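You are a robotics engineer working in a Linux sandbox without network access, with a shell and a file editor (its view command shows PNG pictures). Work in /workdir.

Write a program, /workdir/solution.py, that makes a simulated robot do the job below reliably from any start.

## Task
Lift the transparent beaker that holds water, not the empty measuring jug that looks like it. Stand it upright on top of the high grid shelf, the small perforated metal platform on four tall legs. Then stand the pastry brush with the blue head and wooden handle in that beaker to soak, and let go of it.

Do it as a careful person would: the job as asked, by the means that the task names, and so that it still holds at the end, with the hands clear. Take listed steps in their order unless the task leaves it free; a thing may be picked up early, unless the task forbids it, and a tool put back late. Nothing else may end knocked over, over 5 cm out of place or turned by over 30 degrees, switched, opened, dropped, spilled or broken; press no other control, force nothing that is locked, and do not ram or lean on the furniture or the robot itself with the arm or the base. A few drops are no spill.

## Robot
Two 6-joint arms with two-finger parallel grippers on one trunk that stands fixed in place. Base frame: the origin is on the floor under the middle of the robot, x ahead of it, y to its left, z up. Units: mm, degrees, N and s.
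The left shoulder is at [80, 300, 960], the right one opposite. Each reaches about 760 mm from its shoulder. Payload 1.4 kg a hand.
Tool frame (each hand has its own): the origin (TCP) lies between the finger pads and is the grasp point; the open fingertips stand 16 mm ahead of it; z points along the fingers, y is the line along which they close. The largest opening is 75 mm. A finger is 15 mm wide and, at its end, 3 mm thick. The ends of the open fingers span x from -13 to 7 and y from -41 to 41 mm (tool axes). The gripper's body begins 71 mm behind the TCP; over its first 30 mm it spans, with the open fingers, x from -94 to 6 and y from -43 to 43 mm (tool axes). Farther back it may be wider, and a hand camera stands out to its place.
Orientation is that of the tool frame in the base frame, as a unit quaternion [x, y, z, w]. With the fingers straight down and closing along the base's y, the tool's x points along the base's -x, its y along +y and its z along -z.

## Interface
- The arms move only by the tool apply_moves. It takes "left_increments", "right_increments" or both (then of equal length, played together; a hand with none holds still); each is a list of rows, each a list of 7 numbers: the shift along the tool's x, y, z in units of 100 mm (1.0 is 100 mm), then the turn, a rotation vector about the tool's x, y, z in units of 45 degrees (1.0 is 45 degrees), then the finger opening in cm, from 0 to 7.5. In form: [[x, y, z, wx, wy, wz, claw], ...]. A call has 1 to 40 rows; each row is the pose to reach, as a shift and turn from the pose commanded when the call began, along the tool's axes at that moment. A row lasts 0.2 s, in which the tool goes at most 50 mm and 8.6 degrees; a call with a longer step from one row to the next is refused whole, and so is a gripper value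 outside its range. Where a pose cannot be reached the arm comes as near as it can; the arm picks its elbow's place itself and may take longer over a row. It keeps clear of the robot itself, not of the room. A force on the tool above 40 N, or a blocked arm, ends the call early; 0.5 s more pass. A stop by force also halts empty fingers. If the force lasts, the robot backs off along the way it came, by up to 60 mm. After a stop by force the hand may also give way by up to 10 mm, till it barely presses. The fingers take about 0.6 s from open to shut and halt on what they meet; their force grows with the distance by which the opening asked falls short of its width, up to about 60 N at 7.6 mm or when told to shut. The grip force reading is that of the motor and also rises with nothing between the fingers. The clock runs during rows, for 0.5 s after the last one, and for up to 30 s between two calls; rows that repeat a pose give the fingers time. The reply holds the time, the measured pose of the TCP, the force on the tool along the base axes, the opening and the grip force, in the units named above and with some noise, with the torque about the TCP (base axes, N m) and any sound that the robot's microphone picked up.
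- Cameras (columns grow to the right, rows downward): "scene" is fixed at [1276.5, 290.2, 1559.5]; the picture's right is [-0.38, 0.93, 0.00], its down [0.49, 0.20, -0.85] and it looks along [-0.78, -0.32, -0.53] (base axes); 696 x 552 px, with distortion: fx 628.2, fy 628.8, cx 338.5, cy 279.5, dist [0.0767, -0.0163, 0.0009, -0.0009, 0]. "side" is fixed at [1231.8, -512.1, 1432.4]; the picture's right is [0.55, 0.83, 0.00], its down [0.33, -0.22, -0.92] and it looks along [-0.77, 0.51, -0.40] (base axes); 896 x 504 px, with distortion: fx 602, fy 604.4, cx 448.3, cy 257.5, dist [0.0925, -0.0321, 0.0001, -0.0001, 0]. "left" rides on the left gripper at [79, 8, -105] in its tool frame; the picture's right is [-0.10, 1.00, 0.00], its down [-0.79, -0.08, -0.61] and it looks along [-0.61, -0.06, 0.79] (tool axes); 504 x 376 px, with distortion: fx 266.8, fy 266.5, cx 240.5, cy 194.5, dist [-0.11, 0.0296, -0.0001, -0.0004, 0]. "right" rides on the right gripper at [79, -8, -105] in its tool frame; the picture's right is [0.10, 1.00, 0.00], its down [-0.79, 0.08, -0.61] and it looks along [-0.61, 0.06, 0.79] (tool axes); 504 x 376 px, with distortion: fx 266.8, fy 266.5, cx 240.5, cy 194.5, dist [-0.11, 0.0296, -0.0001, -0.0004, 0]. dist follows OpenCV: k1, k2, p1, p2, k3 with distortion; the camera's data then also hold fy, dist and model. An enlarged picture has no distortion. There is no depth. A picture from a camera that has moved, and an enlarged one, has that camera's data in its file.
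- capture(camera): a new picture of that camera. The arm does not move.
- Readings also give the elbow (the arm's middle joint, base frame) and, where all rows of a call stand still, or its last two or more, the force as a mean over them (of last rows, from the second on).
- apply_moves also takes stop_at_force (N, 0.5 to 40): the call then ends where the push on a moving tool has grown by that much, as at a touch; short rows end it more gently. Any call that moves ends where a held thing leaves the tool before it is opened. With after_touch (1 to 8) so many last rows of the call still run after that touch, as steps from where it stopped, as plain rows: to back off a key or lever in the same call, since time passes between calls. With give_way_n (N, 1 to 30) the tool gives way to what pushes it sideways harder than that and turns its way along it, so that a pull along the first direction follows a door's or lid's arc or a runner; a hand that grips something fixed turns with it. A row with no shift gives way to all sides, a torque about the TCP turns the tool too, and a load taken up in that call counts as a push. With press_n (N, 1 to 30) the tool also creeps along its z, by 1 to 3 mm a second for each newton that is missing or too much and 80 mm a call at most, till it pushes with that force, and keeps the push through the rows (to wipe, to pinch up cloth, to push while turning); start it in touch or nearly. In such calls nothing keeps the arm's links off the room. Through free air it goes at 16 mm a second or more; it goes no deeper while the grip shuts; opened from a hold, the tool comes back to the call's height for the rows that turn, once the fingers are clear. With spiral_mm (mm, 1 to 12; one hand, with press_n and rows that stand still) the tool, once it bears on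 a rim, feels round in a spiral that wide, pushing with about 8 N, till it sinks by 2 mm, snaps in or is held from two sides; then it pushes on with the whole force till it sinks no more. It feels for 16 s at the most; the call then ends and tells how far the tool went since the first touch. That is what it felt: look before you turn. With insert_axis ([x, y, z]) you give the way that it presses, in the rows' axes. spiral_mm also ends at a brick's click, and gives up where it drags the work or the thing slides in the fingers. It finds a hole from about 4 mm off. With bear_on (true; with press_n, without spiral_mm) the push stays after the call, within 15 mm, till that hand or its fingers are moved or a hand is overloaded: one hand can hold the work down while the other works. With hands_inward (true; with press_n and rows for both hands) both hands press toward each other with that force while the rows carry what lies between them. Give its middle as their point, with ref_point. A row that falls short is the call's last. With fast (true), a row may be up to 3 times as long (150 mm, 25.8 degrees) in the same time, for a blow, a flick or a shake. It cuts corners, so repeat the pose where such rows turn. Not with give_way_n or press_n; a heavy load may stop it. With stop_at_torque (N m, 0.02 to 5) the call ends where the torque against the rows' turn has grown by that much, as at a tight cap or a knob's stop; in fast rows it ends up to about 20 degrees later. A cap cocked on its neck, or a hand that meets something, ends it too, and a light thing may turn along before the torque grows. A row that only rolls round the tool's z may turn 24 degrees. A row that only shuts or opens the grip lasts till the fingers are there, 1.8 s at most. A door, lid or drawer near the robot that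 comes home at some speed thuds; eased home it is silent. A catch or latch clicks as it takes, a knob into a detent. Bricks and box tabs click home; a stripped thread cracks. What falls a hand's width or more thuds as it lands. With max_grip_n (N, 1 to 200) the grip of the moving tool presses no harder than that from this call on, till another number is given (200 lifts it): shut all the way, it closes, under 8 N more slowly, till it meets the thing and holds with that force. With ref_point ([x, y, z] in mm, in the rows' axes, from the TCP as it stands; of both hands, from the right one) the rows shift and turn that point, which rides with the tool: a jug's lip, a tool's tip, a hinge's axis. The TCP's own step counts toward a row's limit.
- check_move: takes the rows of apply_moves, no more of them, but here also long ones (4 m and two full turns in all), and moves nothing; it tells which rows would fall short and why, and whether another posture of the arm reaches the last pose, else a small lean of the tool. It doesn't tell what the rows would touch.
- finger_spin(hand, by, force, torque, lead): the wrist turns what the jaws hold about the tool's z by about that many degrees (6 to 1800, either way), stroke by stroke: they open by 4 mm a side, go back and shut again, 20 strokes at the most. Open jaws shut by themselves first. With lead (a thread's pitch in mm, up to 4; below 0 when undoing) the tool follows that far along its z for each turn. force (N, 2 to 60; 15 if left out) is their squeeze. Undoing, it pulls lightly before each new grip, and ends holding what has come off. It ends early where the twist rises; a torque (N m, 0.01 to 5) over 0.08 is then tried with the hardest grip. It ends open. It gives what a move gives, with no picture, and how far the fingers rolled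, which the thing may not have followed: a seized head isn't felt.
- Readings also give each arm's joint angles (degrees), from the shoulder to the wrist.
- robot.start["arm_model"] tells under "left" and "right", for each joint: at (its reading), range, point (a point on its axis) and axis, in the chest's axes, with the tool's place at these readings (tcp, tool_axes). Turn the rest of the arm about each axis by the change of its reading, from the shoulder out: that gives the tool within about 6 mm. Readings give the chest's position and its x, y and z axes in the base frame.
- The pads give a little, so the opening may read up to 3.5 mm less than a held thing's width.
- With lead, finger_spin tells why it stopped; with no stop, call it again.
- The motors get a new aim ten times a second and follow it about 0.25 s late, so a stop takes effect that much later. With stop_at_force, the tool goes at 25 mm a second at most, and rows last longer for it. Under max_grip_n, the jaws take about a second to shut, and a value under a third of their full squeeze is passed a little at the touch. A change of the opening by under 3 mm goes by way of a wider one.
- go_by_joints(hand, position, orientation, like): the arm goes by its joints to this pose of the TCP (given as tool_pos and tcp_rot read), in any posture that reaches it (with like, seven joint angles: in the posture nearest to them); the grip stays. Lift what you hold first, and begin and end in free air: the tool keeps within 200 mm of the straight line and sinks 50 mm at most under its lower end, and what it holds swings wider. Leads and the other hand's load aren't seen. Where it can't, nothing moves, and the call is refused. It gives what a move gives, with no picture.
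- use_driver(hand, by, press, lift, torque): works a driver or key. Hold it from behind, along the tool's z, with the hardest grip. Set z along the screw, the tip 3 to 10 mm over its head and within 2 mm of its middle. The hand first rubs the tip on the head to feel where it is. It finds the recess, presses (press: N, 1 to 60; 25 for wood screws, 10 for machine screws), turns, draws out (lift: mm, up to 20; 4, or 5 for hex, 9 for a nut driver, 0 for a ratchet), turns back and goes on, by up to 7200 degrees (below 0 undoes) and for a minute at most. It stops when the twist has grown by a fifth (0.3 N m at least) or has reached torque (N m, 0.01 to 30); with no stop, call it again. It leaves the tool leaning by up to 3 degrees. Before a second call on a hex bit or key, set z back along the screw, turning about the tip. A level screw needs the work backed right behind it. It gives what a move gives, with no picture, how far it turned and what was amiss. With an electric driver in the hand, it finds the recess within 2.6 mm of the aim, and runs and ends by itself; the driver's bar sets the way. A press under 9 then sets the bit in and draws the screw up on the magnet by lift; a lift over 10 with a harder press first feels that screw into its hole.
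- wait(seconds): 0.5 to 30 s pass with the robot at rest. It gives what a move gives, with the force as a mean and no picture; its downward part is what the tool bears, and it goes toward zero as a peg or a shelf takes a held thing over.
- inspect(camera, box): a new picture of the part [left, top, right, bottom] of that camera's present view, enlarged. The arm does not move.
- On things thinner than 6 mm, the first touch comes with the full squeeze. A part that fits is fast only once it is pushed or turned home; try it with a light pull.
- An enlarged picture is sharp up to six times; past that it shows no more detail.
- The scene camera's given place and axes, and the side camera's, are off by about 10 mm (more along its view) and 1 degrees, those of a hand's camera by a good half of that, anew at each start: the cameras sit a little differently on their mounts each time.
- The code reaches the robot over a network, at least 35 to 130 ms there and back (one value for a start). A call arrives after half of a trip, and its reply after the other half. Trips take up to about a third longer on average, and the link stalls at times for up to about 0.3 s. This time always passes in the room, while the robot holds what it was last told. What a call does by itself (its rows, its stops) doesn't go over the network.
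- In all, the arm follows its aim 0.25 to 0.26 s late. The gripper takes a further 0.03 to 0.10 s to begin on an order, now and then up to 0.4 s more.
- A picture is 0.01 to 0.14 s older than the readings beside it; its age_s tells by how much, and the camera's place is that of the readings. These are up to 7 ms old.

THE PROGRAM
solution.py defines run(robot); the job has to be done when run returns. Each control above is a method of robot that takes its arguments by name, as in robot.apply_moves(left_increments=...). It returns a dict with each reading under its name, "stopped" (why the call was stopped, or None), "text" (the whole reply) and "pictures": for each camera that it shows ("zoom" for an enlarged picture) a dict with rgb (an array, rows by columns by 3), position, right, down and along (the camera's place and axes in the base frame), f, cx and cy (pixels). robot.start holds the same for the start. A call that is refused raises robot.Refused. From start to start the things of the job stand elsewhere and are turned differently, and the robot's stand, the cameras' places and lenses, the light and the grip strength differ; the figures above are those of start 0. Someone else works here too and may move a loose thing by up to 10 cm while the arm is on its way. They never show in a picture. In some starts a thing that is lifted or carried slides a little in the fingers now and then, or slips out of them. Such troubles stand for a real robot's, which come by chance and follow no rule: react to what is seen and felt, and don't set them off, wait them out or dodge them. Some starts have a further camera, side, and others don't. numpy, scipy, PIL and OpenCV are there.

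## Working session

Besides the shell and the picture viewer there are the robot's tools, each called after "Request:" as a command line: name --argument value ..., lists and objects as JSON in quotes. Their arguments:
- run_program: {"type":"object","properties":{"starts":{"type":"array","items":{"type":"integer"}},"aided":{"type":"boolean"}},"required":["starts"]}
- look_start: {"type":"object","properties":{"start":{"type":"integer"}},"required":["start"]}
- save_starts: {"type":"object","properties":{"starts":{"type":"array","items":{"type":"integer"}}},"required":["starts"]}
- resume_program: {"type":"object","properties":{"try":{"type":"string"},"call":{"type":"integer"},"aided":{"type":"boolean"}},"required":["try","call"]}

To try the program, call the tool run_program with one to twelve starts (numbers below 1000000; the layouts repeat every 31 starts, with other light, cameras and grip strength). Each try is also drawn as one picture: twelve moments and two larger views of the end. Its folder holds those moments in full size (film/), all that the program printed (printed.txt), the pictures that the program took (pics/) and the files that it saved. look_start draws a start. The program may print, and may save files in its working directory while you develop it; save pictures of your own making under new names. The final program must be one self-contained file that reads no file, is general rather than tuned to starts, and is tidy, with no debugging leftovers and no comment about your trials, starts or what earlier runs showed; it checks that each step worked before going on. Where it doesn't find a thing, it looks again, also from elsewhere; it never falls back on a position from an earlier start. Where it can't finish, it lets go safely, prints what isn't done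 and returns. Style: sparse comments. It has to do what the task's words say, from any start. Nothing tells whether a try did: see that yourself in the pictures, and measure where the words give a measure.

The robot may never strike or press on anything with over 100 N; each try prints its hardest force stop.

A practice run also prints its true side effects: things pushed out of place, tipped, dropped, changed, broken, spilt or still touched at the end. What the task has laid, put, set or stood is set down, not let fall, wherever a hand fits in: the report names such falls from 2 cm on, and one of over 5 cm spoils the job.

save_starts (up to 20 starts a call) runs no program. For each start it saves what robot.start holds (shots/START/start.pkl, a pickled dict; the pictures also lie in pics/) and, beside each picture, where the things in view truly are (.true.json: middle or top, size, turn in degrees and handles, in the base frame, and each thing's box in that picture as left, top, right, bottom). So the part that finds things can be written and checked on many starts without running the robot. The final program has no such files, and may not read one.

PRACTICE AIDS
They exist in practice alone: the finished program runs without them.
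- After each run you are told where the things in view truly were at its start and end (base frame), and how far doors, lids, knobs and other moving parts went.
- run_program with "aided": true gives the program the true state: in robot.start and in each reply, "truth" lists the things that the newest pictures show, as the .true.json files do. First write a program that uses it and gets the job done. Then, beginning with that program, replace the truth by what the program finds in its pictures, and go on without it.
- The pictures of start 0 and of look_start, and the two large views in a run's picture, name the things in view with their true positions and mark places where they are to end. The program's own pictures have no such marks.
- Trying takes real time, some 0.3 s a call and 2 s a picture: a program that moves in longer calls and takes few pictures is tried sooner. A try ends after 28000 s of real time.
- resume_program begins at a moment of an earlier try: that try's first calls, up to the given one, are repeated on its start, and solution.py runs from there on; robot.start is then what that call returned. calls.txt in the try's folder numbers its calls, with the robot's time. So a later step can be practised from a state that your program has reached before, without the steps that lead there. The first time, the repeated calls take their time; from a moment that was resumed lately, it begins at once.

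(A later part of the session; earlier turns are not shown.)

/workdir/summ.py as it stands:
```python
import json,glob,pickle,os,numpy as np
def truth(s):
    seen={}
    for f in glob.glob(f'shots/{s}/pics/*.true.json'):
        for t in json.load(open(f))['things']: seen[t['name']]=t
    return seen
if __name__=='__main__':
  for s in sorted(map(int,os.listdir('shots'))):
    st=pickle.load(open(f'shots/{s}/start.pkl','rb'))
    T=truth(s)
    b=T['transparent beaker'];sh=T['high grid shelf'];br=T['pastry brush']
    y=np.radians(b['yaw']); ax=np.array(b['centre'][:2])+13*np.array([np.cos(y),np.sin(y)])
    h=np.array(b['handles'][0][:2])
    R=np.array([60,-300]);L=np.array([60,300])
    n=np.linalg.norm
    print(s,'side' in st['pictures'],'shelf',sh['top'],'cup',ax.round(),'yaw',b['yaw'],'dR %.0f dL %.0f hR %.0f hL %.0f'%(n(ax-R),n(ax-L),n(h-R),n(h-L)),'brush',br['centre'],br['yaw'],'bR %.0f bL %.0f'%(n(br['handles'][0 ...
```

```bash
cd /workdir && cat fake.py; cat runs/020_start2/printed.txt; cat runs/020_start2/calls.txt | head -80; for s in 12 14 28 21; do echo == $s; cat runs/020_start$s/printed.txt; done
```

```text
"""Kinematic stand-in for offline planning checks."""
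import sys,time,glob,pickle; sys.path.insert(0,'/workdir')
from dev import *
from summ import truth
exec(''.join(open(f).read() for f in sorted(glob.glob('/workdir/src/[a-x]_*.py'))))
np.set_printoptions(suppress=True,linewidth=220,precision=1)
class Fake:
    class Refused(Exception): pass
    def __init__(s,n):
        s.start=pickle.load(open(f'/workdir/shots/{n}/start.pkl','rb')); s.t=0; s.calls=0
        s.P={h:(np.array(s.start[h+'_tool_pos']),Rotation.from_quat(s.start[h+'_tcp_rot']).as_matrix()) for h in HANDS}; s.o={h:75. for h in HANDS}
    def reply(s):
        r={'stopped':None}
        for h in HANDS: r.update({h+'_tool_pos':s.P[h][0],h+'_tcp_rot':Rotation.from_matrix(s.P[h][1]).as_quat(),h+'_opening':s.o[h],h+'_force':np.zeros(3)})
        return r
    def apply_moves(s,**k):
        for h in HANDS:
            if h+'_increments' in k:
                r=np.array(k[h+'_increments']); assert len(r)<=40; d=np.diff(np.r_[np.zeros((1,6)),r[:,:6]],axis=0)
                assert length(d[:,:3]).max()<.5 and length(d[:,3:]).max()*45<8.6,(length(d[:,:3]).max(),length(d[:,3:]).max()*45)
                p,R=s.P[h]; s.P[h]=p+R@r[-1,:3]*100,R@rotv(r[-1,3:6]*np.pi/4); s.o[h]=r[-1,6]*10; s.t+=.2*len(r)+.5; s.calls+=1
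        return s.reply()
    def wait(s,seconds): s.t+=seconds; return s.reply()
def true_things(T):
    b=T['transparent beaker']; c=np.array(b['centre'])+13*heading(b['yaw']); c[2]=b['foot_top_z'][0]
    r=T['pastry brush']; e=heading(r['yaw'])
    return Beaker(c,spin(UP,b['yaw'])),Brush(np.array(r['centre'])+103*e-.5*UP,spin(UP,r['yaw']+180))
def staged(n,cls=None):
    sc=(cls or Scene)(Fake(n)); T=truth(n)
    sc.shelf=Thing(T['high grid shelf']['top'],np.eye(3)); sc.plate=np.array([38,102,-999.]),np.array([400,292,-168.])
    sc.beaker,sc.brush=true_things(T)
    for a in sc.arms:
        a.known=True; a.follow(*fk(a.hand,np.linspace(a.joints(),[0,-5,80,70,0,0],30)))
    return sc
off [-1.1 -1.2  0.4] 7
    found seen [777.7 -59.7 875.7] 93 views 9 true [775.0, -58.0, 877.0] 91.0 0 
plan right 24.0 [ 43.2  28.8 110. ] pitch 12 1.4 0.6 [716.6 -60.8 872.1] 63
    sight ev 0.76 handle 0.00/0.00 moved [-5.   3.   0.8] tilt 0
    sight ev 0.48 handle 0.00/0.00 moved [ 4.5  0.9 -0.2] tilt 0
    shut  open right 5.6
    raised  open right 5.2
    sight ev 0.32 handle 0.00/0.00 moved [-1.5  3.1 -1.3] tilt 2
the right arm was stopped: stopped in row 20 (right hand): the held thing left the tool; the commanded pose is now the measured one
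    found seen [757.2 -54.8 877.2] 71 views 15 true [757.0, -54.0, 877.0] 70.0 0 
plan right 24.0 [ 29.8  44.6 107.2] pitch 17 4.2 3.5 [ 629.7 -253.5 1041.3] 40
    sight ev 0.72 handle 0.00/0.00 moved [1.2 0.2 0.1] tilt 0
    sight ev 0.42 handle 0.00/0.00 moved [ 0.2 -0.3  1.2] tilt 0
    shut  open right 3.4
    raised  open right 3.6
    sight ev 0.59 handle 0.00/0.00 moved [ 7.8  6.9 -3.9] tilt 1
the right arm was stopped: stopped in row 7 (right hand): the held thing left the tool; the commanded pose is now the measured one
FAILED the beaker of water was not found
1 2.6 s apply_moves
2 7.2 s apply_moves
3 12.3 s apply_moves
4 13.4 s wait
5 13.4 s capture
6 21.4 s apply_moves
7 29.6 s apply_moves
8 30.6 s wait
9 30.7 s capture
10 35.6 s apply_moves
11 36.7 s wait
12 36.7 s capture
13 43.0 s apply_moves
14 49.0 s apply_moves
15 55.5 s apply_moves
16 59.5 s apply_moves
17 61.6 s wait
18 61.6 s capture
19 65.4 s apply_moves
20 70.0 s apply_moves
21 75.2 s apply_moves
22 77.8 s apply_moves
23 85.3 s apply_moves
24 93.5 s apply_moves
25 94.5 s wait
26 94.6 s capture
27 100.7 s apply_moves
28 106.5 s apply_moves
29 112.2 s apply_moves
30 118.6 s apply_moves
31 121.8 s apply_moves
32 122.8 s wait
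33 122.9 s capture
34 128.5 s apply_moves
35 134.7 s apply_moves
36 135.7 s wait
37 135.8 s capture
38 139.6 s apply_moves
39 148.2 s apply_moves
40 157.6 s apply_moves
41 160.9 s apply_moves
42 162.0 s wait
43 162.1 s capture
44 169.2 s apply_moves
45 175.3 s apply_moves
46 178.9 s apply_moves
47 179.9 s wait
48 180.0 s capture
49 181.5 s capture
50 181.6 s capture
51 187.9 s apply_moves
52 194.5 s apply_moves
53 196.7 s apply_moves
54 201.5 s apply_moves
55 207.1 s apply_moves
56 208.1 s wait
57 208.2 s capture
58 215.8 s apply_moves
59 217.4 s apply_moves
60 218.9 s apply_moves
61 220.5 s apply_moves
62 222.5 s wait
63 222.6 s capture
64 224.4 s apply_moves
65 226.0 s apply_moves
66 227.6 s apply_moves
67 229.1 s apply_moves
68 230.7 s apply_moves
69 232.8 s apply_moves
70 235.4 s apply_moves
71 236.9 s apply_moves
72 238.5 s apply_moves
73 240.1 s apply_moves
74 241.6 s apply_moves
75 243.7 s wait
76 243.7 s capture
77 251.2 s apply_moves
78 255.8 s apply_moves
79 257.9 s apply_moves
80 263.1 s apply_moves
== 12
off [-0.4 -2.4  0.7] 7
    found seen [699.2  44.9 877.4] 1 views 9 true [700.0, 45.0, 877.0] 0.0 0 
plan right 34.0 [-86.5   0.   70. ] pitch 25 9.6 9.6 [ 580.6 -154.4 1041.7] 15
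    sight ev 0.75 handle 0.99/1.00 moved [-0.4 -2.1  0.9] tilt 0
    sight ev 0.57 handle 0.88/0.90 moved [0.6 4.9 0.7] tilt 0
    shut  open right 18.1
    raised  open right 18.1
    sight ev 0.76 handle 0.60/0.60 moved [-1.6 -1.  -2.9] tilt 2
    sight ev 0.72 handle 0.60/0.60 moved [-4.2 -1.3 -4.5] tilt 3
    hover true [584.0, -151.0, 1087.0] 15.0 2  open right 18.2
    borne  open right 18.2
    found seen [ 583.8 -147.7 1044.2] 17 views 15 true [585.0, -151.0, 1045.0] 14.0 0 
    foundb [618.4 229.3 863.4] -105 views 21 err [ 0.  2. -3.] axis 1 
pick left place 160.0 pitch 100.0 lean 18.0 twist 0.0 score -4.8
    #21 left sightb [1.0] moved [4.5 1.5 0.1] [-0. -0. -0.] err [ 5.  3. -2.] axis 1 
    #22 left sightb [1.02] moved [-0.1 -1.  -0.1] [-0.  0.  0.] err [ 5.  2. -3.] axis 1 
    down 11.0 
    shut 
the fingers did not get the brush
    foundb [621.5 229.5 864.2] -101 views 26 err [-0. -3. -2.] axis 1 
pick left place 160.0 pitch 80.0 lean 18.0 twist 0.0 score -5.0
    #26 left sightb [0.71] moved [3.7 7.5 0.5] [-0. -0. -1.] err [ 4.  5. -1.] axis 0 
    #27 left sightb [0.85] moved [0.4 2.  0.3] [0. 0. 0.] err [ 4.  7. -1.] axis 0 
    down 11.9 
the left arm was stopped: stopped in row 3 (left hand): the held thing left the tool; the commanded pose is now the measured one
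    foundb [652.7 219.8 864.4] -120 views 32 err [ 0. -2. -1.] axis 2 
pick left place 105.0 pitch 45.0 lean 6.0 twist -15.0 score -2.4
    #32 left sightb [1.16] moved [-2.9  5.9  1.2] [ 0.  0. -0.] err [-2.  3.  1.] axis 2 
    #33 left sightb [1.3] moved [-1.1  2.7  1.4] [ 0.  0. -0.] err [-4.  6.  2.] axis 1 
    down 5.3 
    shut  open left 16.5
    #34 right sightb [1.34] moved [-1.9 -3.  -4.3] [6. 1. 0.] err [ 2.  0. -1.] axis 3 
handover [165.4  -0.   -5.2] z [-0.1  0.   1. ] y [ 0. -1.  0.] at [ 641.6  216.3 1000.3] score -0.3
    #35 right sightb [0.97] moved [3.9 2.7 1.1] [-0.  0. -1.] err [ 7. -1. -2.] axis 2 
    #36 right sightb [0.96] moved [0.  1.7 0.5] [0. 0. 0.] err [ 6. -0. -1.] axis 3 
    taken  open left 16.6 open right 16.9
    #37 left sightb [1.56] moved [-7.8 -0.9  5.7] [-4. -2. -1.] err [ 0. -1.  1.] axis 2 
    #38 left sightb [1.55, 1.84] moved [1.5 1.2 0.8] [ 3. -1.  1.] err [2. 1. 2.] axis 0 
    confirm [1.43, 1.3] [ 2.9 -3.5 -1.1]
    dipped [561.0, -172.0, 1142.0] [1045.0, 1239.0] 114 err [1. 3. 2.] axis 0  open right 16.5
    #40 right final [1.06, 0.68] moved [ -6.6  -4.9 -11.4] [22.  7. -1.] err [-1. -2.  1.] axis 1 [10.9 16.7  8.3]
    confirm [1.48, 1.16] [-2.8  1.7  2. ]
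DONE
== 14
off [ 0.1 -0.8 -0.8] 6
    found seen [748.6 -55.3 876.6] 0 views 9 true [750.0, -55.0, 877.0] 0.0 0 
plan right 34.0 [-86.5   0.   70. ] pitch 25 9.6 9.6 [ 630.9 -252.6 1040.5] 5
    sight ev 0.80 handle 1.00/1.00 moved [-0.1  0.7  1.7] tilt 0
    sight ev 0.68 handle 1.00/1.00 moved [0.1 3.  1.9] tilt 0
    shut  open right 18.7
    raised  open right 18.7
    sight ev 0.78 handle 0.60/0.60 moved [ 2.8  1.2 -0.7] tilt 1
    sight ev 0.77 handle 0.60/0.60 moved [-2.1  0.1 -3.7] tilt 3
    hover true [629.0, -254.0, 1086.0] 4.0 2  open right 18.7
    borne  open right 18.7
    found seen [ 629.  -252.9 1043.9] 4 views 15 true [629.0, -253.0, 1045.0] 3.0 0 
    foundb [585.3 -45.1 866.2] -93 views 18 err [ 0. -3.  0.] axis 1 
pick left place 75.0 pitch 48.0 lean 6.0 twist 15.0 score -2.0
    #18 left sightb [1.09] moved [ 0.8  2.4 -0.1] [ 0.  0. -0.] err [ 1. -0.  0.] axis 1 
    #19 left sightb [-0.73] moved [-2.7  1.5 -0.5] [ 0. -0. -0.] err [ 54. -32.  -0.] axis 1 
the brush is no longer where it was seen
    foundb [620.9   8.7 869.2] -94 views 23 err [ 1. -3.  3.] axis 3 
pick left place 105.0 pitch 48.0 lean 12.0 twist 15.0 score -3.2
    #23 left sightb [1.01] moved [-3.2  1.  -0.6] [-0. -0. -0.] err [-3. -2.  3.] axis 3 
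    #24 left sightb [1.21] moved [ 3.  -0.5 -0.6] [-0.  0. -0.] err [ 1. -3.  2.] axis 3 
    down 6.0 
    shut 
the fingers did not get the brush
    foundb [624.2   7.6 868.3] -92 views 28 err [-0. -4.  2.] axis 4 
pick left place 75.0 pitch 51.0 lean 12.0 twist 15.0 score -3.1
    #28 left sightb [1.15] moved [ 1.8  0.5 -0.1] [-0. -0.  0.] err [ 1. -3.  2.] axis 4 
    #29 left sightb [1.4] moved [ 3.6  0.8 -0.4] [-0.  0. -0.] err [ 5. -3.  2.] axis 4 
    down 6.5 
    shut  open left 22.5
    #30 right sightb [1.86] moved [-3.7  0.7 -5.3] [-2.  5.  1.] err [ 1.  6. -1.] axis 11 
handover [165.4  -5.2   0. ] z [-0.1  1.  -0. ] y [0. 0. 1.] at [ 624.8   31.  1069.9] score -0.5
    #31 right sightb [1.12] moved [6.7 0.8 3.7] [-0. -2. -1.] err [9. 5. 2.] axis 10 
    #32 right sightb [1.2] moved [ 7.5 -1.9 -0.8] [ 0. -0.  0.] err [17.  3.  1.] axis 10 
    taken  open left 21.5 open right 6.6
    #33 left sightb [1.59] moved [-21.   -0.4  -7.4] [-2. -1. -8.] err [-4.  3. -7.] axis 1 
    #34 left sightb [1.48, 1.62] moved [ 2.8 -1.   0.9] [-3. -0. -0.] err [-2.  2. -5.] axis 2 
    confirm [1.24, 1.16] [ 2.2 -4.9 -2.2]
    dipped [595.0, -255.0, 1145.0] [1045.0, 1245.0] 92 err [-3.  2. -3.] axis 0  open right 6.6
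    #36 right final [1.01, 0.76] moved [ 0.5 -9.   3.3] [ 1.  0. -3.] err [-3. -1.  2.] axis 1 [ 9.8  4.2 12.5]
    confirm [1.05, 1.21] [-2.9  7.7  3.2]
DONE
== 28
off [-1.4 -1.1  0.5] 6
    found seen [796.7  42.6 876.1] 13 views 8 true [794.0, 46.0, 877.0] 15.0 0 
plan right 34.0 [-86.5   0.   70. ] pitch 20 9.9 8.3 [ 629.9 -153.  1041.4] 15
    sight ev 0.87 handle 0.99/1.00 moved [-0.2 -1.5  2.1] tilt 0
    sight ev 0.66 handle 0.96/0.96 moved [0.  3.1 1.5] tilt 0
    shut  open right 17.5
    raised  open right 17.5
    sight ev 0.83 handle 0.60/0.60 moved [ 0.1  1.1 -1.4] tilt 1
    sight ev 0.81 handle 0.60/0.60 moved [-2.6 -1.5 -3.9] tilt 2
    hover true [635.0, -149.0, 1090.0] 15.0 2  open right 17.2
    borne  open right 17.2
    found seen [ 635.8 -148.5 1043.2] 15 views 14 true [636.0, -149.0, 1045.0] 14.0 0 
    foundb [570.4 185.7 863.9] 77 views 17 err [ 3. -3. -2.] axis 1 
pick left place 160.0 pitch 90.0 lean -12.0 twist 0.0 score -2.8
    #17 left sightb [0.75] moved [ 0.2  1.1 -0. ] [ 0. -0. -0.] err [ 4. -2. -2.] axis 1 
    #18 left sightb [0.77] moved [2.  0.2 0.3] [ 0. -0. -0.] err [ 6. -1. -2.] axis 1 
    down 4.9 
    shut  open left 16.1
the left arm was stopped: stopped in row 27 (left hand): the arm was blocked; the commanded pose is now the measured one
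the left arm was stopped: stopped in row 13 (left hand): the force on the tool passed its limit at 40 N (the readings are from after the stop); the commanded pose is now the measured one
the right arm was stopped: stopped in row 1 (left hand): the arm was blocked; the commanded pose is now the measured one
the right arm was stopped: stopped in row 1 (left hand): the force on the tool passed its limit at 40 N (the readings are from after the stop); the commanded pose is now the measured one
the right arm was stopped: stopped in row 1 (left hand): the force on the tool passed its limit at 40 N (the readings are from after the stop); the commanded pose is now the measured one
the right arm was stopped: stopped in row 1 (left hand): the force on the tool passed its limit at 40 N (the readings are from after the stop); the commanded pose is now the measured one
the right arm was stopped: stopped in row 1 (left hand): the force on the tool passed its limit at 40 N (the readings are from after the stop); the commanded pose is now the measured one
the right arm was stopped: stopped in row 1 (left hand): the force on the tool passed its limit at 40 N (the readings are from after the stop); the commanded pose is now the measured one
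the right arm was stopped: stopped in row 1 (left hand): the force on the tool passed its limit at 40 N (the readings are from after the stop); the commanded pose is now the measured one
the right arm was stopped: stopped in row 1 (left hand): the force on the tool passed its limit at 40 N (the readings are from after the stop); the commanded pose is now the measured one
the right arm was stopped: stopped in row 1 (left hand): the force on the tool passed its limit at 40 N (the readings are from after the stop); the commanded pose is now the measured one
the right arm was stopped: stopped in row 1 (left hand): the force on the tool passed its limit at 40 N (the readings are from after the stop); the commanded pose is now the measured one
the right arm was stopped: stopped in row 1 (left hand): the force on the tool passed its limit at 40 N (the readings are from after the stop); the commanded pose is now the measured one
the right arm was stopped: stopped in row 1 (left hand): the force on the tool passed its limit at 40 N (the readings are from after the stop); the commanded pose is now the measured one
the right arm was stopped: stopped in row 1 (left hand): the force on the tool passed its limit at 40 N (the readings are from after the stop); the commanded pose is now the measured one
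FAILED the brush could not be stood in the beaker
== 21
off [-0.3  0.4  0.2] 7
    found seen [ 665.9 -100.4  876.9] -88 views 9 true None -86.0 0 
plan right 24.0 [-48.7 -22.9 104.2] pitch 22 5.3 4.9 [ 580.7 -251.5 1040.4] -105
    sight ev 0.66 handle 0.40/0.60 moved [ 3.2 -0.5 -0.2] tilt 0
    sight ev 1.11 handle 0.87/0.90 moved [-2.1  0.9 -1.6] tilt 0
    shut  open right 6.7
    raised  open right 6.7
    sight ev 0.90 handle 0.75/0.96 moved [-0.9  5.3 -0.5] tilt 2
    sight ev 1.07 handle 0.92/0.95 moved [ 2.9  6.8 -0. ] tilt 3
    hover true [582.0, -252.0, 1089.0] -107.0 2  open right 6.6
    borne  open right 6.6
    found seen [ 579.1 -251.9 1044.1] -106 views 15 true [579.0, -252.0, 1045.0] -107.0 0 
    foundb [515.9  59.5 866.4] -94 views 20 err [-3. -0.  0.] axis 4 
pick right place 160.0 pitch 120.0 lean 6.0 twist 15.0 score -2.5
    #20 right sightb [1.57] moved [ 1.1  3.8 -0. ] [ 0. -0.  1.] err [-1.  4.  0.] axis 3 
    #21 right sightb [1.41] moved [-3.   1.8  0.4] [ 0. -0.  0.] err [-4.  5.  1.] axis 3 
    down 25.3 
    shut 
the fingers did not get the brush
    foundb [509.1  57.5 867.8] -97 views 25 err [-0. -3.  2.] axis 2 
pick right place 160.0 pitch 120.0 lean 0.0 twist 15.0 score -2.4
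    #25 right sightb [1.54] moved [-1.4  7.3  0.3] [-0.  0.  0.] err [-2.  4.  2.] axis 2 
    #26 right sightb [1.31] moved [-5.6  4.8  0.6] [ 0. -0.  1.] err [-7.  9.  3.] axis 2 
    down 13.1 
    shut  open right 16.1
    #27 left sightb [1.48] moved [-15.6   9.1   0.3] [35. -4. -0.] err [ 0.  9. -0.] axis 2 
    #28 left sightb [1.28, 1.98] moved [ -3.5 -11.7  -1.2] [-8.  1.  0.] err [-2. -1. -2.] axis 0 
    confirm [1.26, 0.98] [ 2.1 -2.2 -1.9]
    dipped [548.0, -262.0, 1141.0] [1045.0, 1237.0] 117 err [-1. -1. -1.] axis 1  open right 15.3
    #30 right final [1.17, 0.63] moved [-2.5  4.5  8.2] [-151.   -1.  -11.] err [ 2. -1.  1.] axis 2 [19.2 10.9 12.5]
    confirm [1.66, 1.43] [-3.7  3.3  1.6]
DONE
```

```bash
cd /workdir && cat tmp/pl1.py; timeout 560 python tmp/pl1.py 2>&1 | tail -50
```

```text
import sys; sys.path.insert(0,'.')
from fake import *
import fake
Scene.note=lambda *a:None
fake.sight_beaker=lambda sc,grip,b,*a:b
Scene.look=lambda s,arm:SimpleNamespace(p=arm.camera(*arm.pose(),arm.errors)[0],read=arm.read,arm=arm)
for n in map(int,sys.argv[1:]) if sys.argv[1:] else range(31):
    sc=staged(n); sc.brush=None
    def views():
        b,sc.beaker=sc.beaker,None; own=[]
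        for arm in sc.arms[::-1]:
            v=sc.view_from(arm,b.at(b.MARKS),(190,350),(20,75),own)
            if v: own.append(v); print('view %s %.0f/%.0f'%(arm.hand[0],length(v.p-b.at([0,0,70])),90-angle(v.p-b.at([0,0,70]),UP)),end=' ')
            else: print('NOVIEW',arm.hand,end=' ')
        sc.beaker=b
    for k in range(3):
        t=time.time(); views(); plan=plan_shelving(sc,sc.beaker); lift=40 if plan else 12; plan=plan or plan_shift(sc)
        if not plan: print(n,'NONE'); break
        grip,stand=plan; arm=grip.arm; q=arm.solve(sc.beaker.at(grip.p),sc.beaker.R@grip.R)[0]
        print(n,'shelf' if lift==40 else 'SHIFT',arm.hand,grip.opening,'pitch',round(np.degrees(np.arcsin(-grip.R[2,2]))),round(grip.merit,1),round(grip.score,1),'q3',round(q[2]),end=' ')
        try:
            g=arm.grip; arm.grip=lambda o,g=g:g(o or 6.); move_beaker(sc,grip,stand,lift); arm.grip=g
            if lift==40: views()
            print('ok %.1f'%(time.time()-t))
        except Trouble as e: print('!!',e); break
        if lift==40: break
view r 333/42 view l 350/30 0 shelf right 34.0 pitch 25 9.6 9.6 q3 49 view r 280/22 view l 334/29 ok 1.3
view r 238/51 view l 340/30 1 shelf right 24.0 pitch 30 7.0 7.0 q3 41 view r 185/36 view l 332/26 ok 1.9
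view r 350/34 view l 332/24 2 SHIFT right 24.0 pitch 15 1.8 1.1 q3 31 ok 0.8
view r 263/26 view l 324/24 2 shelf right 24.0 pitch 25 6.5 6.5 q3 47 view r 212/23 view l 340/28 ok 1.4
view r 308/24 view l 247/24 3 shelf left 34.0 pitch 20 8.5 8.2 q3 41 view r 228/30 view l 287/26 ok 1.4
view r 342/34 view l 296/27 4 shelf right 34.0 pitch 25 9.6 9.6 q3 52 view r 232/31 view l 353/39 ok 1.8
view r 251/50 view l 335/28 5 shelf right 34.0 pitch 20 8.4 7.4 q3 86 view r 236/25 view l 301/29 ok 1.4
view r 353/36 view l 325/25 6 shelf right 34.0 pitch 25 8.7 8.7 q3 38 view r 202/28 view l 312/22 ok 1.9
view r 342/35 view l 338/26 7 shelf left 34.0 pitch 25 9.6 9.6 q3 84 view r 223/28 view l 271/25 ok 1.5
view r 327/32 view l 326/23 8 shelf right 24.0 pitch 25 6.4 5.7 q3 29 view r 247/41 view l 319/24 ok 0.9
view r 296/29 view l 272/22 9 SHIFT left 24.0 pitch 17 4.2 4.2 q3 37 ok 1.6
view r 323/29 view l 257/41 9 shelf right 24.0 pitch 30 7.0 7.0 q3 40 view r 190/28 view l 322/24 ok 2.4
view r 304/24 view l 320/23 10 shelf right 34.0 pitch 25 9.6 9.6 q3 62 view r 269/23 view l 322/27 ok 1.8
view r 303/25 view l 312/38 11 shelf right 34.0 pitch 25 9.5 9.5 q3 46 view r 259/33 view l 288/26 ok 1.6
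view r 281/42 view l 312/33 12 shelf right 34.0 pitch 25 9.6 9.6 q3 57 view r 246/23 view l 229/26 ok 1.4
view r 327/23 view l 300/41 13 shelf right 34.0 pitch 25 9.6 9.6 q3 73 view r 210/24 view l 292/28 ok 1.7
view r 338/34 view l 303/26 14 shelf right 34.0 pitch 25 9.6 9.6 q3 66 view r 237/25 view l 348/25 ok 1.6
view r 351/22 view l 298/23 15 shelf right 34.0 pitch 25 9.3 9.3 q3 48 view r 253/24 view l 295/33 ok 1.6
view r 296/25 view l 304/27 16 shelf right 24.0 pitch 30 6.8 5.8 q3 47 view r 243/29 view l 318/22 ok 2.0
view r 328/24 view l 297/42 17 shelf right 34.0 pitch 25 9.6 9.6 q3 73 view r 213/25 view l 338/22 ok 1.6
view r 342/36 view l 316/33 18 SHIFT right 24.0 pitch 12 0.5 -0.9 q3 31 ok 0.9
view r 329/25 view l 332/24 18 shelf right 24.0 pitch 22 5.8 4.9 q3 28 view r 263/26 view l 331/24 ok 0.9
view r 306/24 view l 299/27 19 shelf right 34.0 pitch 25 9.6 9.6 q3 88 view r 254/41 view l 309/25 ok 1.8
view r 234/52 view l 317/28 20 shelf right 24.0 pitch 30 7.0 7.0 q3 44 view r 194/54 view l 338/23 ok 2.0
view r 242/30 view l 279/21 21 shelf right 24.0 pitch 25 6.5 5.6 q3 38 view r 254/30 view l 291/23 ok 1.6
view r 339/34 view l 315/22 22 shelf right 34.0 pitch 25 9.6 9.6 q3 52 view r 268/30 view l 281/23 ok 1.5
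view r 335/37 view l 361/30 23 shelf right 24.0 pitch 22 5.8 4.9 q3 28 view r 212/31 view l 360/25 ok 1.5
view r 353/21 view l 292/27 24 shelf right 34.0 pitch 25 9.6 9.6 q3 69 view r 270/41 view l 307/23 ok 1.7
view r 262/49 view l 311/30 25 shelf right 24.0 pitch 30 7.0 7.0 q3 37 view r 198/36 view l 318/32 ok 2.2
view r 263/33 view l 325/22 26 shelf right 24.0 pitch 25 6.5 6.4 q3 36 view r 193/28 view l 305/24 ok 1.9
view r 302/23 view l 287/27 27 shelf right 34.0 pitch 25 9.1 8.9 q3 85 view r 279/27 view l 298/25 ok 1.3
view r 371/32 view l 362/25 28 shelf right 34.0 pitch 20 9.9 8.4 q3 31 view r 232/40 view l 260/25 ok 1.4
view r 310/24 view l 247/24 29 shelf right 24.0 pitch 30 7.0 7.0 q3 39 view r 220/44 view l 276/28 ok 1.9
view r 336/29 view l 261/31 30 shelf right 24.0 pitch 22 5.8 5.8 q3 37 view r 226/28 view l 255/28 ok 1.5
```

```bash
cd /workdir && for f in runs/01[5-8]_start*/printed.txt; do echo "== $f"; grep -E "plan|shut|raised|hover|stopped|not |FAIL|DONE" $f | cut -c1-150 | head -14; done
```

```text
== runs/015_start0/printed.txt
plan right 34.0 [-86.5   0.   70. ] 25 0 9.6 9.6 [ 631.7 -252.8 1041.5] 5
    shut -4.0 0 [783.0, -72.0, 877.0] tcp [692.9 -67.  940.7] open 17.3
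    raised -4.0 1 [778.0, -73.0, 911.0] thinks [772.9 -74.6 905. ] open 17.3 trim [ 0.  -0.2  0.4 -0.2  0.  -0.1]
the right arm was stopped: stopped in row 17 (right hand): the held thing left the tool; the commanded pose is now the measured one
plan right 34.0 [-86.5   0.   70. ] 25 0 9.6 9.6 [ 631.9 -252.8 1041. ] 5
    shut -8.0 0 [689.0, -73.0, 877.0] tcp [602.6 -61.5 943. ] open 17.8
    raised -8.0 0 [681.0, -76.0, 905.0] thinks [680.  -77.4 904.5] open 17.8 trim [-0.1 -0.9 -0.2  0.4 -0.  -0.1]
    hover 5.0 8 [616.0, -251.0, 1077.0] thinks [ 630.8 -251.5 1085.7] open 17.5 trim [-0.3 -0.3 -0.3  0.6  0.5 -0.2]
== runs/015_start28/printed.txt
plan right 34.0 [-86.5   0.   70. ] 20 0 9.9 8.6 [ 630.3 -152.4 1042. ] 15
    shut 13.0 0 [794.0, 46.0, 877.0] tcp [710.6  23.3 937.3] open 17.4
    raised 13.0 1 [794.0, 46.0, 877.0] thinks [784.   42.8 901.9] open 17.4 trim [-0.  -0.3  0.6 -0.8 -0.1 -0.2]
    hover 13.0 0 [636.0, -151.0, 1093.0] thinks [ 631.2 -151.6 1084.6] open 17.4 trim [ 0.   0.1  0.3 -0.5 -0.1 -0.1]
== runs/015_start3/printed.txt
plan left 34.0 [-86.5   0.   70. ] 20 38 9.0 8.0 [ 581.3 -151.6 1039.7] -75
    shut -94.0 2 [685.0, 8.0, 878.0] tcp [689.3  94.2 949.9] open 17.9
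    raised -94.0 3 [673.0, 13.0, 898.0] thinks [664.2  13.7 904.2] open 17.9 trim [-0.1 -0.1 -0.6 -0.   0.1  0.1]
    hover -69.0 3 [589.0, -147.0, 1081.0] thinks [ 581.  -152.3 1087.3] open 17.8 trim [-0.   0.1  0.5 -0.9  0.1  0. ]
== runs/015_start5/printed.txt
plan right 34.0 [-86.5   0.   70. ] 20 -60 8.4 7.4 [ 579.5 -252.  1042.8] 55
    shut 48.0 1 [706.0, -70.0, 877.0] tcp [ 646.  -133.2  944. ] open 17.4
    raised 48.0 1 [697.0, -73.0, 908.0] thinks [696.1 -73.  906.2] open 17.4 trim [-0.1 -0.2 -0.5  0.2  0.1  0.1]
    hover 56.0 1 [583.0, -252.0, 1087.0] thinks [ 581.  -252.5 1085. ] open 17.4 trim [-0.1  0.4 -0.2 -0.2  0.3  0.1]
== runs/016_start16/printed.txt
plan right 24.0 [-48.8 -23.4 100.1] 30 116 6.6 5.8 [ 581.1 -253.6 1042.6] -105
    shut -90.0 1 [706.0, -91.0, 877.0] tcp [681.3 -45.4 971.4] open 7.2
    raised -90.0 1 [697.0, -92.0, 903.0] thinks [698.5 -96.3 900.9] open 7.4 trim [ 0.  -0.1  0.1 -0.3 -0.  -0.2]
    hover -108.0 1 [582.0, -247.0, 1086.0] thinks [ 581.  -254.7 1083.9] open 7.3 trim [ 0.  -0.1  0.1 -0.3 -0.  -0.2]
== runs/016_start18/printed.txt
plan right 24.0 [-48.3  22.7 112.7] 7 -114 -0.5 -1.7 [705.3  -0.8 871.8] 91
    shut 109.0 0 [766.0, -13.0, 877.0] tcp [756.5 -67.6 991.4] open 0.0
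the fingers did not get the beaker
plan right 24.0 [-46.1  26.8 112.7] 7 -119 0.0 -1.3 [706.6   0.  871.8] 94
    shut 112.0 2 [766.0, -11.0, 878.0] tcp [756.2 -65.3 986.5] open 5.6
    raised 104.0 5 [773.0, -19.0, 887.0] thinks [760.6 -14.4 888.3] open 4.3 trim [-0.  -0.2  0.2  0.4 -0.   0.3]
    hover 89.0 5 [715.0, -8.0, 884.0] thinks [703.6  -0.7 885.7] open 4.3 trim [-0.  -0.2  0.2  0.4 -0.   0.3]
plan right 24.0 [ 39.8  36.2 104.2] 22 -48 5.7 5.6 [ 632.  -203.5 1040. ] 65
    shut 86.0 1 [712.0, -3.0, 877.0] tcp [682.2  36.5 974.6] open 7.7
    raised 92.0 5 [712.0, 1.0, 908.0] thinks [706.2  -8.9 905.8] open 5.6 trim [-0.1 -0.4  0.2 -0.4  0.1  0.1]
    hover 69.0 5 [640.0, -198.0, 1090.0] thinks [ 630.2 -202.9 1088.2] open 5.6 trim [ 0.   0.3 -0.3 -0.2 -0.3  0. ]
== runs/016_start2/printed.txt
plan right 24.0 [ 46.4  26.5 111.2] 10 -61 0.8 0.4 [698.6 -58.9 873.3] 61
    shut 87.0 1 [777.0, -56.0, 877.0] tcp [746.9 -12.1 988.7] open 2.3
    raised 86.0 8 [767.0, -44.0, 882.0] thinks [772.  -59.4 891.8] open 2.3 trim [ 0.  -0.4  0.  -0.  -0.1  0.1]
    hover 57.0 9 [704.0, -40.0, 883.0] thinks [702.2 -57.2 891.4] open 2.3 trim [-0.   0.5  0.2 -0.   0.   0.2]
plan right 24.0 [ 25.5  47.5 102.5] 25 -28 6.5 6.5 [ 629.9 -253.1 1041.1] 40
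    shut 55.0 3 [701.0, -49.0, 879.0] tcp [675.6  -5.9 977.5] open 8.5
    raised 67.0 4 [690.0, -46.0, 880.0] thinks [691.9 -54.7 905.4] open 2.0 trim [ 0.   0.2 -0.2  1.7  0.1  0.1]
the right arm was stopped: stopped in row 14 (right hand): the held thing left the tool; the commanded pose is now the measured one
== runs/016_start21/printed.txt
plan right 24.0 [ 39.  -36.8 107.2] 17 47 4.0 3.0 [ 579.7 -252.1 1043.1] -50
    shut -84.0 0 [669.0, -102.0, 877.0] tcp [ 634.3 -143.3  981.1] open 6.6
    raised -85.0 1 [652.0, -111.0, 900.0] thinks [ 654.1 -106.3  899.7] open 6.2 trim [-0.1 -0.1 -0.1  0.7  0.1  0.1]
    hover -49.0 1 [582.0, -256.0, 1088.0] thinks [ 580.6 -251.2 1087.2] open 6.1 trim [ 0.1  0.2 -0.1 -0.2 -0.1 -0.1]
== runs/016_start26/printed.txt
plan right 24.0 [ -7.7 -53.3 102.5] 25 172 6.5 6.4 [ 577.6 -204.  1042.4] -155
    shut -150.0 1 [711.0, -33.0, 878.0] tcp [693.1  15.3 972. ] open 8.8
    raised -150.0 2 [701.0, -34.0, 904.0] thinks [705.2 -36.  900.4] open 8.5 trim [-0.   0.1  0.3 -0.5  0.  -0.1]
    hover -157.0 2 [580.0, -198.0, 1091.0] thinks [ 582.4 -202.3 1086.3] open 8.2 trim [-0.   0.1  0.3 -0.5  0.  -0.1]
== runs/016_start9/printed.txt
plan left 24.0 [-35.3 -40.3 108.6] 15 138 3.0 3.0 [659.4  12.3 873.8] 172
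    shut -149.0 2 [733.0, 12.0, 877.0] tcp [737.4  64.8 981.8] open 6.6
    raised -148.0 3 [733.0, 12.0, 877.0] thinks [730.1  15.2 889.8] open 6.0 trim [-0.  -0.6  0.2 -0.4  0.1  0.1]
    hover 168.0 3 [664.0, 11.0, 889.0] thinks [660.6  12.4 888.5] open 5.9 trim [ 0.   0.5  0.1 -0.6 -0.1  0.2]
plan right 24.0 [ 31.5 -44.  100.1] 30 -144 7.0 6.6 [ 581.8 -151.8 1041.8] 165
    shut 168.0 1 [663.0, 15.0, 877.0] tcp [640.7  60.1 972.6] open 6.9
    raised 168.0 2 [656.0, 13.0, 905.0] thinks [654.7   7.8 904.5] open 5.9 trim [ 0.1 -0.5  0.2 -0.2 -0.1  0.2]
    hover 165.0 2 [582.0, -144.0, 1087.0] thinks [ 579.8 -152.1 1085.2] open 6.3 trim [ 0.1 -0.5  0.2 -0.2 -0.1  0.2]
== runs/017_start0/printed.txt
plan right 34.0 [-86.5   0.   70. ] 25 0 9.6 9.6 [ 631.4 -253.3 1041.3] 5
    shut -5.0 0 [783.0, -72.0, 877.0] tcp [696.6 -66.  941.7] open 17.6
== runs/017_start2/printed.txt
plan right 24.0 [ 44.2  30.1 110. ] 12 -56 1.9 0.8 [713.4 -59.1 873.5] 61
    shut 88.0 0 [775.0, -57.0, 877.0] tcp [745.7 -13.7 984.7] open 4.9
    raised 90.0 6 [765.0, -48.0, 881.0] thinks [770.5 -59.6 887.6] open 4.2 trim [-0.   0.6 -1.2  0.9  0.1  0.2]
    hover 61.0 7 [718.0, -45.0, 881.0] thinks [715.6 -57.8 888. ] open 4.1 trim [ 0.   0.5 -0.1 -0.3 -0.2 -0.1]
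plan right 24.0 [ 33.4  42.3 102.5] 25 -38 6.5 6.5 [ 629.7 -253.3 1041.5] 50
    shut 62.0 1 [712.0, -44.0, 877.0] tcp [690.6   0.9 980. ] open 5.6
== runs/017_start29/printed.txt
plan right 24.0 [ 38.6 -37.8 100.1] 30 -134 7.0 7.0 [ 581.  -202.9 1042. ] 150
    shut 159.0 0 [680.0, -27.0, 877.0] tcp [656.6  21.8 972.9] open 6.7
the right arm was stopped: stopped in row 1 (right hand): the held thing left the tool; the commanded pose is now the measured one
plan right 24.0 [ 35.2  41.1 100.1] 30 139 7.0 7.0 [ 580.9 -202.6 1042.3] -135
    shut -144.0 1 [655.0, 49.0, 878.0] tcp [651.1  -6.2 974.4] open 5.6
== runs/018_start0/printed.txt
plan right 34.0 [-86.5   0.   70. ] pitch 25 9.6 9.6 [ 631.3 -252.4 1042.4] 5
    shut -4.0 0 [783.0, -72.0, 877.0]  open 17.3
    raised -4.0 0 [776.0, -74.0, 909.0] thinks [773.5 -74.1 907.8] open 17.3
    hover 6.0 1 [635.0, -251.0, 1092.0] thinks [ 630.8 -252.8 1087.1] open 17.3
== runs/018_start18/printed.txt
plan right 24.0 [-41.3  29.6 110. ] pitch 12 0.7 -0.2 [703.7  -0.5 871.6] 91
    shut 111.0 2 [764.0, -12.0, 878.0]  open 4.0
    raised 111.0 3 [761.0, -13.0, 886.0] thinks [759.7 -17.4 887.5] open 4.2
    hover 95.0 3 [706.0, 6.0, 887.0] thinks [703.    2.8 889.1] open 4.2
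plan right 24.0 [ 38.4  37.9 102.5] pitch 25 6.5 6.1 [ 631.9 -203.7 1039.6] 70
    shut 87.0 1 [699.0, 10.0, 877.0]  open 7.1
the right arm was stopped: stopped in row 15 (right hand): the held thing left the tool; the commanded pose is now the measured one
plan right 24.0 [ 38.4  37.9 102.5] pitch 25 6.5 6.5 [ 631.8 -203.7 1039.6] 70
    shut 86.0 3 [679.0, 30.0, 878.0]  open 7.1
    raised 87.0 4 [666.0, 33.0, 907.0] thinks [665.3  22.2 907.4] open 6.6
    hover 66.0 3 [634.0, -192.0, 1081.0] thinks [ 630.4 -202.7 1082.1] open 6.5
== runs/018_start2/printed.txt
plan right 24.0 [ 35.9  36.  108.6] pitch 15 1.8 1.1 [698.2 -74.8 873.7] 47
    shut 82.0 3 [774.0, -62.0, 879.0]  open 4.9
    raised 82.0 4 [770.0, -61.0, 890.0] thinks [768.6 -59.5 891.1] open 4.9
    hover 40.0 7 [706.0, -73.0, 884.0] thinks [698.  -74.8 890.9] open 4.1
plan right 24.0 [ 38.4  37.9 102.5] pitch 25 6.5 6.5 [ 629.7 -252.9 1041.6] 60
    shut 66.0 1 [708.0, -64.0, 877.0]  open 6.8
    raised 67.0 2 [703.0, -63.0, 908.0] thinks [700.7 -70.1 911.6] open 6.7
    hover 66.0 8 [652.0, -237.0, 1083.0] thinks [ 630.  -251.5 1085.4] open 5.0
== runs/018_start23/printed.txt
plan right 24.0 [-38.  -38.2 104.2] pitch 22 5.8 4.9 [ 629.7 -252.4 1041. ] -125
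the beaker is not where it should be
plan right 24.0 [-41.1 -34.8 104.2] pitch 22 5.8 5.3 [ 629.7 -252.4 1041. ] -120
    shut -106.0 2 [752.0, -94.0, 877.0]  open 7.4
    raised -105.0 3 [744.0, -92.0, 910.0] thinks [744.4 -95.1 910.5] open 6.8
the beaker is not where it should be
plan right 24.0 [-45.9 -27.8 107.2] pitch 17 4.2 3.4 [ 629.7 -252.1 1041.1] -110
    shut -91.0 1 [762.0, -85.0, 877.0]  open 6.8
the right arm was stopped: stopped in row 14 (right hand): the held thing left the tool; the commanded pose is now the measured one
plan right 24.0 [-46.2 -27.5 105.8] pitch 20 5.0 4.1 [ 629.8 -252.4 1040.6] -110
    shut -86.0 2 [757.0, -78.0, 878.0]  open 6.0
    raised -85.0 2 [750.0, -74.0, 901.0] thinks [750.5 -81.1 906.9] open 5.3
    hover -106.0 2 [636.0, -243.0, 1081.0] thinks [ 629.4 -250.1 1084.1] open 5.3
== runs/018_start29/printed.txt
plan right 24.0 [ 37.3 -39.3 100.1] pitch 30 7.0 7.0 [ 581.9 -201.9 1041.2] 150
    shut 166.0 1 [686.0, -23.0, 877.0]  open 5.7
    raised 166.0 1 [677.0, -26.0, 906.0] thinks [671.6 -28.3 907.5] open 5.6
    hover 159.0 2 [590.0, -198.0, 1080.0] thinks [ 583.  -202.  1083.5] open 4.6
== runs/018_start8/printed.txt
plan right 24.0 [ 37.9 -38.4 102.5] pitch 25 6.4 5.7 [ 631.9 -202.6 1039.9] 160
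    shut 174.0 1 [719.0, -22.0, 877.0]  open 7.9
    raised 174.0 1 [711.0, -24.0, 914.0] thinks [715.  -24.5 912.6] open 7.8
    hover 167.0 10 [651.0, -188.0, 1086.0] thinks [ 632.4 -201.5 1084.1] open 5.3
```

```bash
cd /workdir && cat summ.py | head -30; python - <<'E'
import sys; sys.path.insert(0,'.')
from summ import truth
T=truth(0)
for k,v in T.items(): print(k,{a:b for a,b in v.items() if a in('centre','top','size','yaw')})
names=set()
for n in range(31):
    T=truth(n); names|=set(T)
    print(n,[ (k[:12],[round(x) for x in (v.get('centre') or v.get('top'))[:2]],v.get('yaw')) for k,v in T.items() if k in('transparent beaker','pastry brush','high grid shelf') or 'jug' in k])
print(names)
E
```

```text
import json,glob,pickle,os,numpy as np
def truth(s):
    seen={}
    for f in glob.glob(f'shots/{s}/pics/*.true.json'):
        for t in json.load(open(f))['things']: seen[t['name']]=t
    return seen
if __name__=='__main__':
  for s in sorted(map(int,os.listdir('shots'))):
    st=pickle.load(open(f'shots/{s}/start.pkl','rb'))
    T=truth(s)
    b=T['transparent beaker'];sh=T['high grid shelf'];br=T['pastry brush']
    y=np.radians(b['yaw']); ax=np.array(b['centre'][:2])+13*np.array([np.cos(y),np.sin(y)])
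    h=np.array(b['handles'][0][:2])
    R=np.array([60,-300]);L=np.array([60,300])
    n=np.linalg.norm
    print(s,'side' in st['pictures'],'shelf',sh['top'],'cup',ax.round(),'yaw',b['yaw'],'dR %.0f dL %.0f hR %.0f hL %.0f'%(n(ax-R),n(ax-L),n(h-R),n(h-L)),'brush',br['centre'],br['yaw'],'bR %.0f bL %.0f'%(n(br['handles'][0][:2]-R),n(br['handles'][0][:2]-L)),[k for k in T if k not in('transparent beaker','high grid shelf','pastry brush','beaker','measuring cup') and 'wax' not in k])
transparent beaker {'centre': [770.0, -71.0, 928.0], 'size': [169.0, 113.0, 110.0], 'yaw': -4.0}
high grid shelf {'top': [631.0, -252.0, 1041.0], 'size': [152.0, 152.0], 'yaw': 0.0}
pastry brush {'centre': [568.0, -30.0, 866.0], 'size': [206.0, 36.0, 11.0], 'yaw': -98.0}
measuring cup {'centre': [757.0, 296.0, 877.0], 'size': [151.0, 83.0, 35.0], 'yaw': 0.0}
wax paper box lid {'centre': [772.0, 520.0, 919.0]}
wax paper box {'centre': [769.0, 532.0, 886.0], 'size': [322.0, 52.0, 52.0], 'yaw': 18.0}
wax paper roll {'centre': [768.0, 534.0, 883.0], 'size': [302.0, 38.0, 38.0], 'yaw': 18.0}
0 [('transparent ', [770, -71], -4.0), ('high grid sh', [631, -252], 0.0), ('pastry brush', [568, -30], -98.0)]
1 [('transparent ', [694, -86], 173.0), ('high grid sh', [581, -252], 0.0), ('pastry brush', [518, 99], -79.0)]
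2 [('transparent ', [775, -71], 91.0), ('high grid sh', [631, -252], 0.0), ('pastry brush', [620, 103], -104.0)]
3 [('transparent ', [675, 23], -100.0), ('high grid sh', [581, -152], 0.0), ('pastry brush', [553, 108], -81.0)]
4 [('transparent ', [737, -5], 0.0), ('high grid sh', [631, -202], 0.0), ('pastry brush', [576, 167], 103.0)]
5 [('transparent ', [696, -80], 47.0), ('high grid sh', [581, -252], 0.0), ('pastry brush', [547, 101], 83.0)]
6 [('transparent ', [752, -14], -26.0), ('high grid sh', [631, -202], 0.0), ('pastry brush', [590, 22], -76.0)]
7 [('transparent ', [690, 20], -36.0), ('high grid sh', [581, -152], 0.0), ('pastry brush', [554, 94], -96.0)]
8 [('transparent ', [733, -25], 173.0), ('high grid sh', [631, -202], 0.0), ('pastry brush', [592, 96], -86.0)]
9 [('transparent ', [744, 20], -143.0), ('high grid sh', [581, -152], 0.0), ('pastry brush', [601, 216], 139.0)]
10 [('transparent ', [692, -77], -20.0), ('high grid sh', [581, -252], 0.0), ('pastry brush', [523, -32], 103.0)]
11 [('transparent ', [691, -33], -25.0), ('high grid sh', [581, -202], 0.0), ('pastry brush', [591, 183], -171.0)]
12 [('transparent ', [687, 45], 0.0), ('high grid sh', [581, -152], 0.0), ('pastry brush', [617, 230], 75.0)]
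13 [('transparent ', [687, -5], 0.0), ('high grid sh', [581, -202], 0.0), ('pastry brush', [579, 176], -79.0)]
14 [('transparent ', [737, -55], 0.0), ('high grid sh', [631, -252], 0.0), ('pastry brush', [588, -45], 87.0)]
15 [('transparent ', [700, -13], -24.0), ('high grid sh', [581, -202], 0.0), ('pastry brush', [527, 50], 98.0)]
16 [('transparent ', [706, -79], -87.0), ('high grid sh', [581, -252], 0.0), ('pastry brush', [520, 28], -90.0)]
17 [('transparent ', [687, -5], 0.0), ('high grid sh', [581, -202], 0.0), ('pastry brush', [523, 141], 94.0)]
18 [('transparent ', [768, -27], 106.0), ('high grid sh', [631, -202], 0.0), ('pastry brush', [598, 31], 96.0)]
19 [('transparent ', [696, -91], 1.0), ('high grid sh', [581, -252], 0.0), ('pastry brush', [565, 90], -14.0)]
20 [('transparent ', [701, -62], -169.0), ('high grid sh', [581, -252], 0.0), ('pastry brush', [585, 101], 33.0)]
21 [('transparent ', [668, -89], -86.0), ('high grid sh', [581, -252], 0.0), ('pastry brush', [516, 57], 88.0)]
22 [('transparent ', [737, -5], 0.0), ('high grid sh', [631, -202], 0.0), ('pastry brush', [580, 77], 78.0)]
23 [('transparent ', [755, -81], -104.0), ('high grid sh', [631, -252], 0.0), ('pastry brush', [628, 95], -174.0)]
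24 [('transparent ', [721, -37], 1.0), ('high grid sh', [581, -202], 0.0), ('pastry brush', [595, 32], 91.0)]
25 [('transparent ', [700, -14], -179.0), ('high grid sh', [581, -202], 0.0), ('pastry brush', [519, 39], -85.0)]
26 [('transparent ', [724, -27], -147.0), ('high grid sh', [581, -202], 0.0), ('pastry brush', [535, 12], -72.0)]
27 [('transparent ', [706, -74], 25.0), ('high grid sh', [581, -252], 0.0), ('pastry brush', [526, -14], 73.0)]
28 [('transparent ', [781, 43], 15.0), ('high grid sh', [631, -152], 0.0), ('pastry brush', [567, 183], -103.0)]
29 [('transparent ', [692, -32], 159.0), ('high grid sh', [581, -202], 0.0), ('pastry brush', [582, 187], 76.0)]
30 [('transparent ', [720, 10], 177.0), ('high grid sh', [581, -202], 0.0), ('pastry brush', [520, 46], 98.0)]
{'wax paper box lid', 'wax paper box', 'measuring cup', 'wax paper roll', 'beaker', 'high grid shelf', 'pastry brush', 'transparent beaker'}
```

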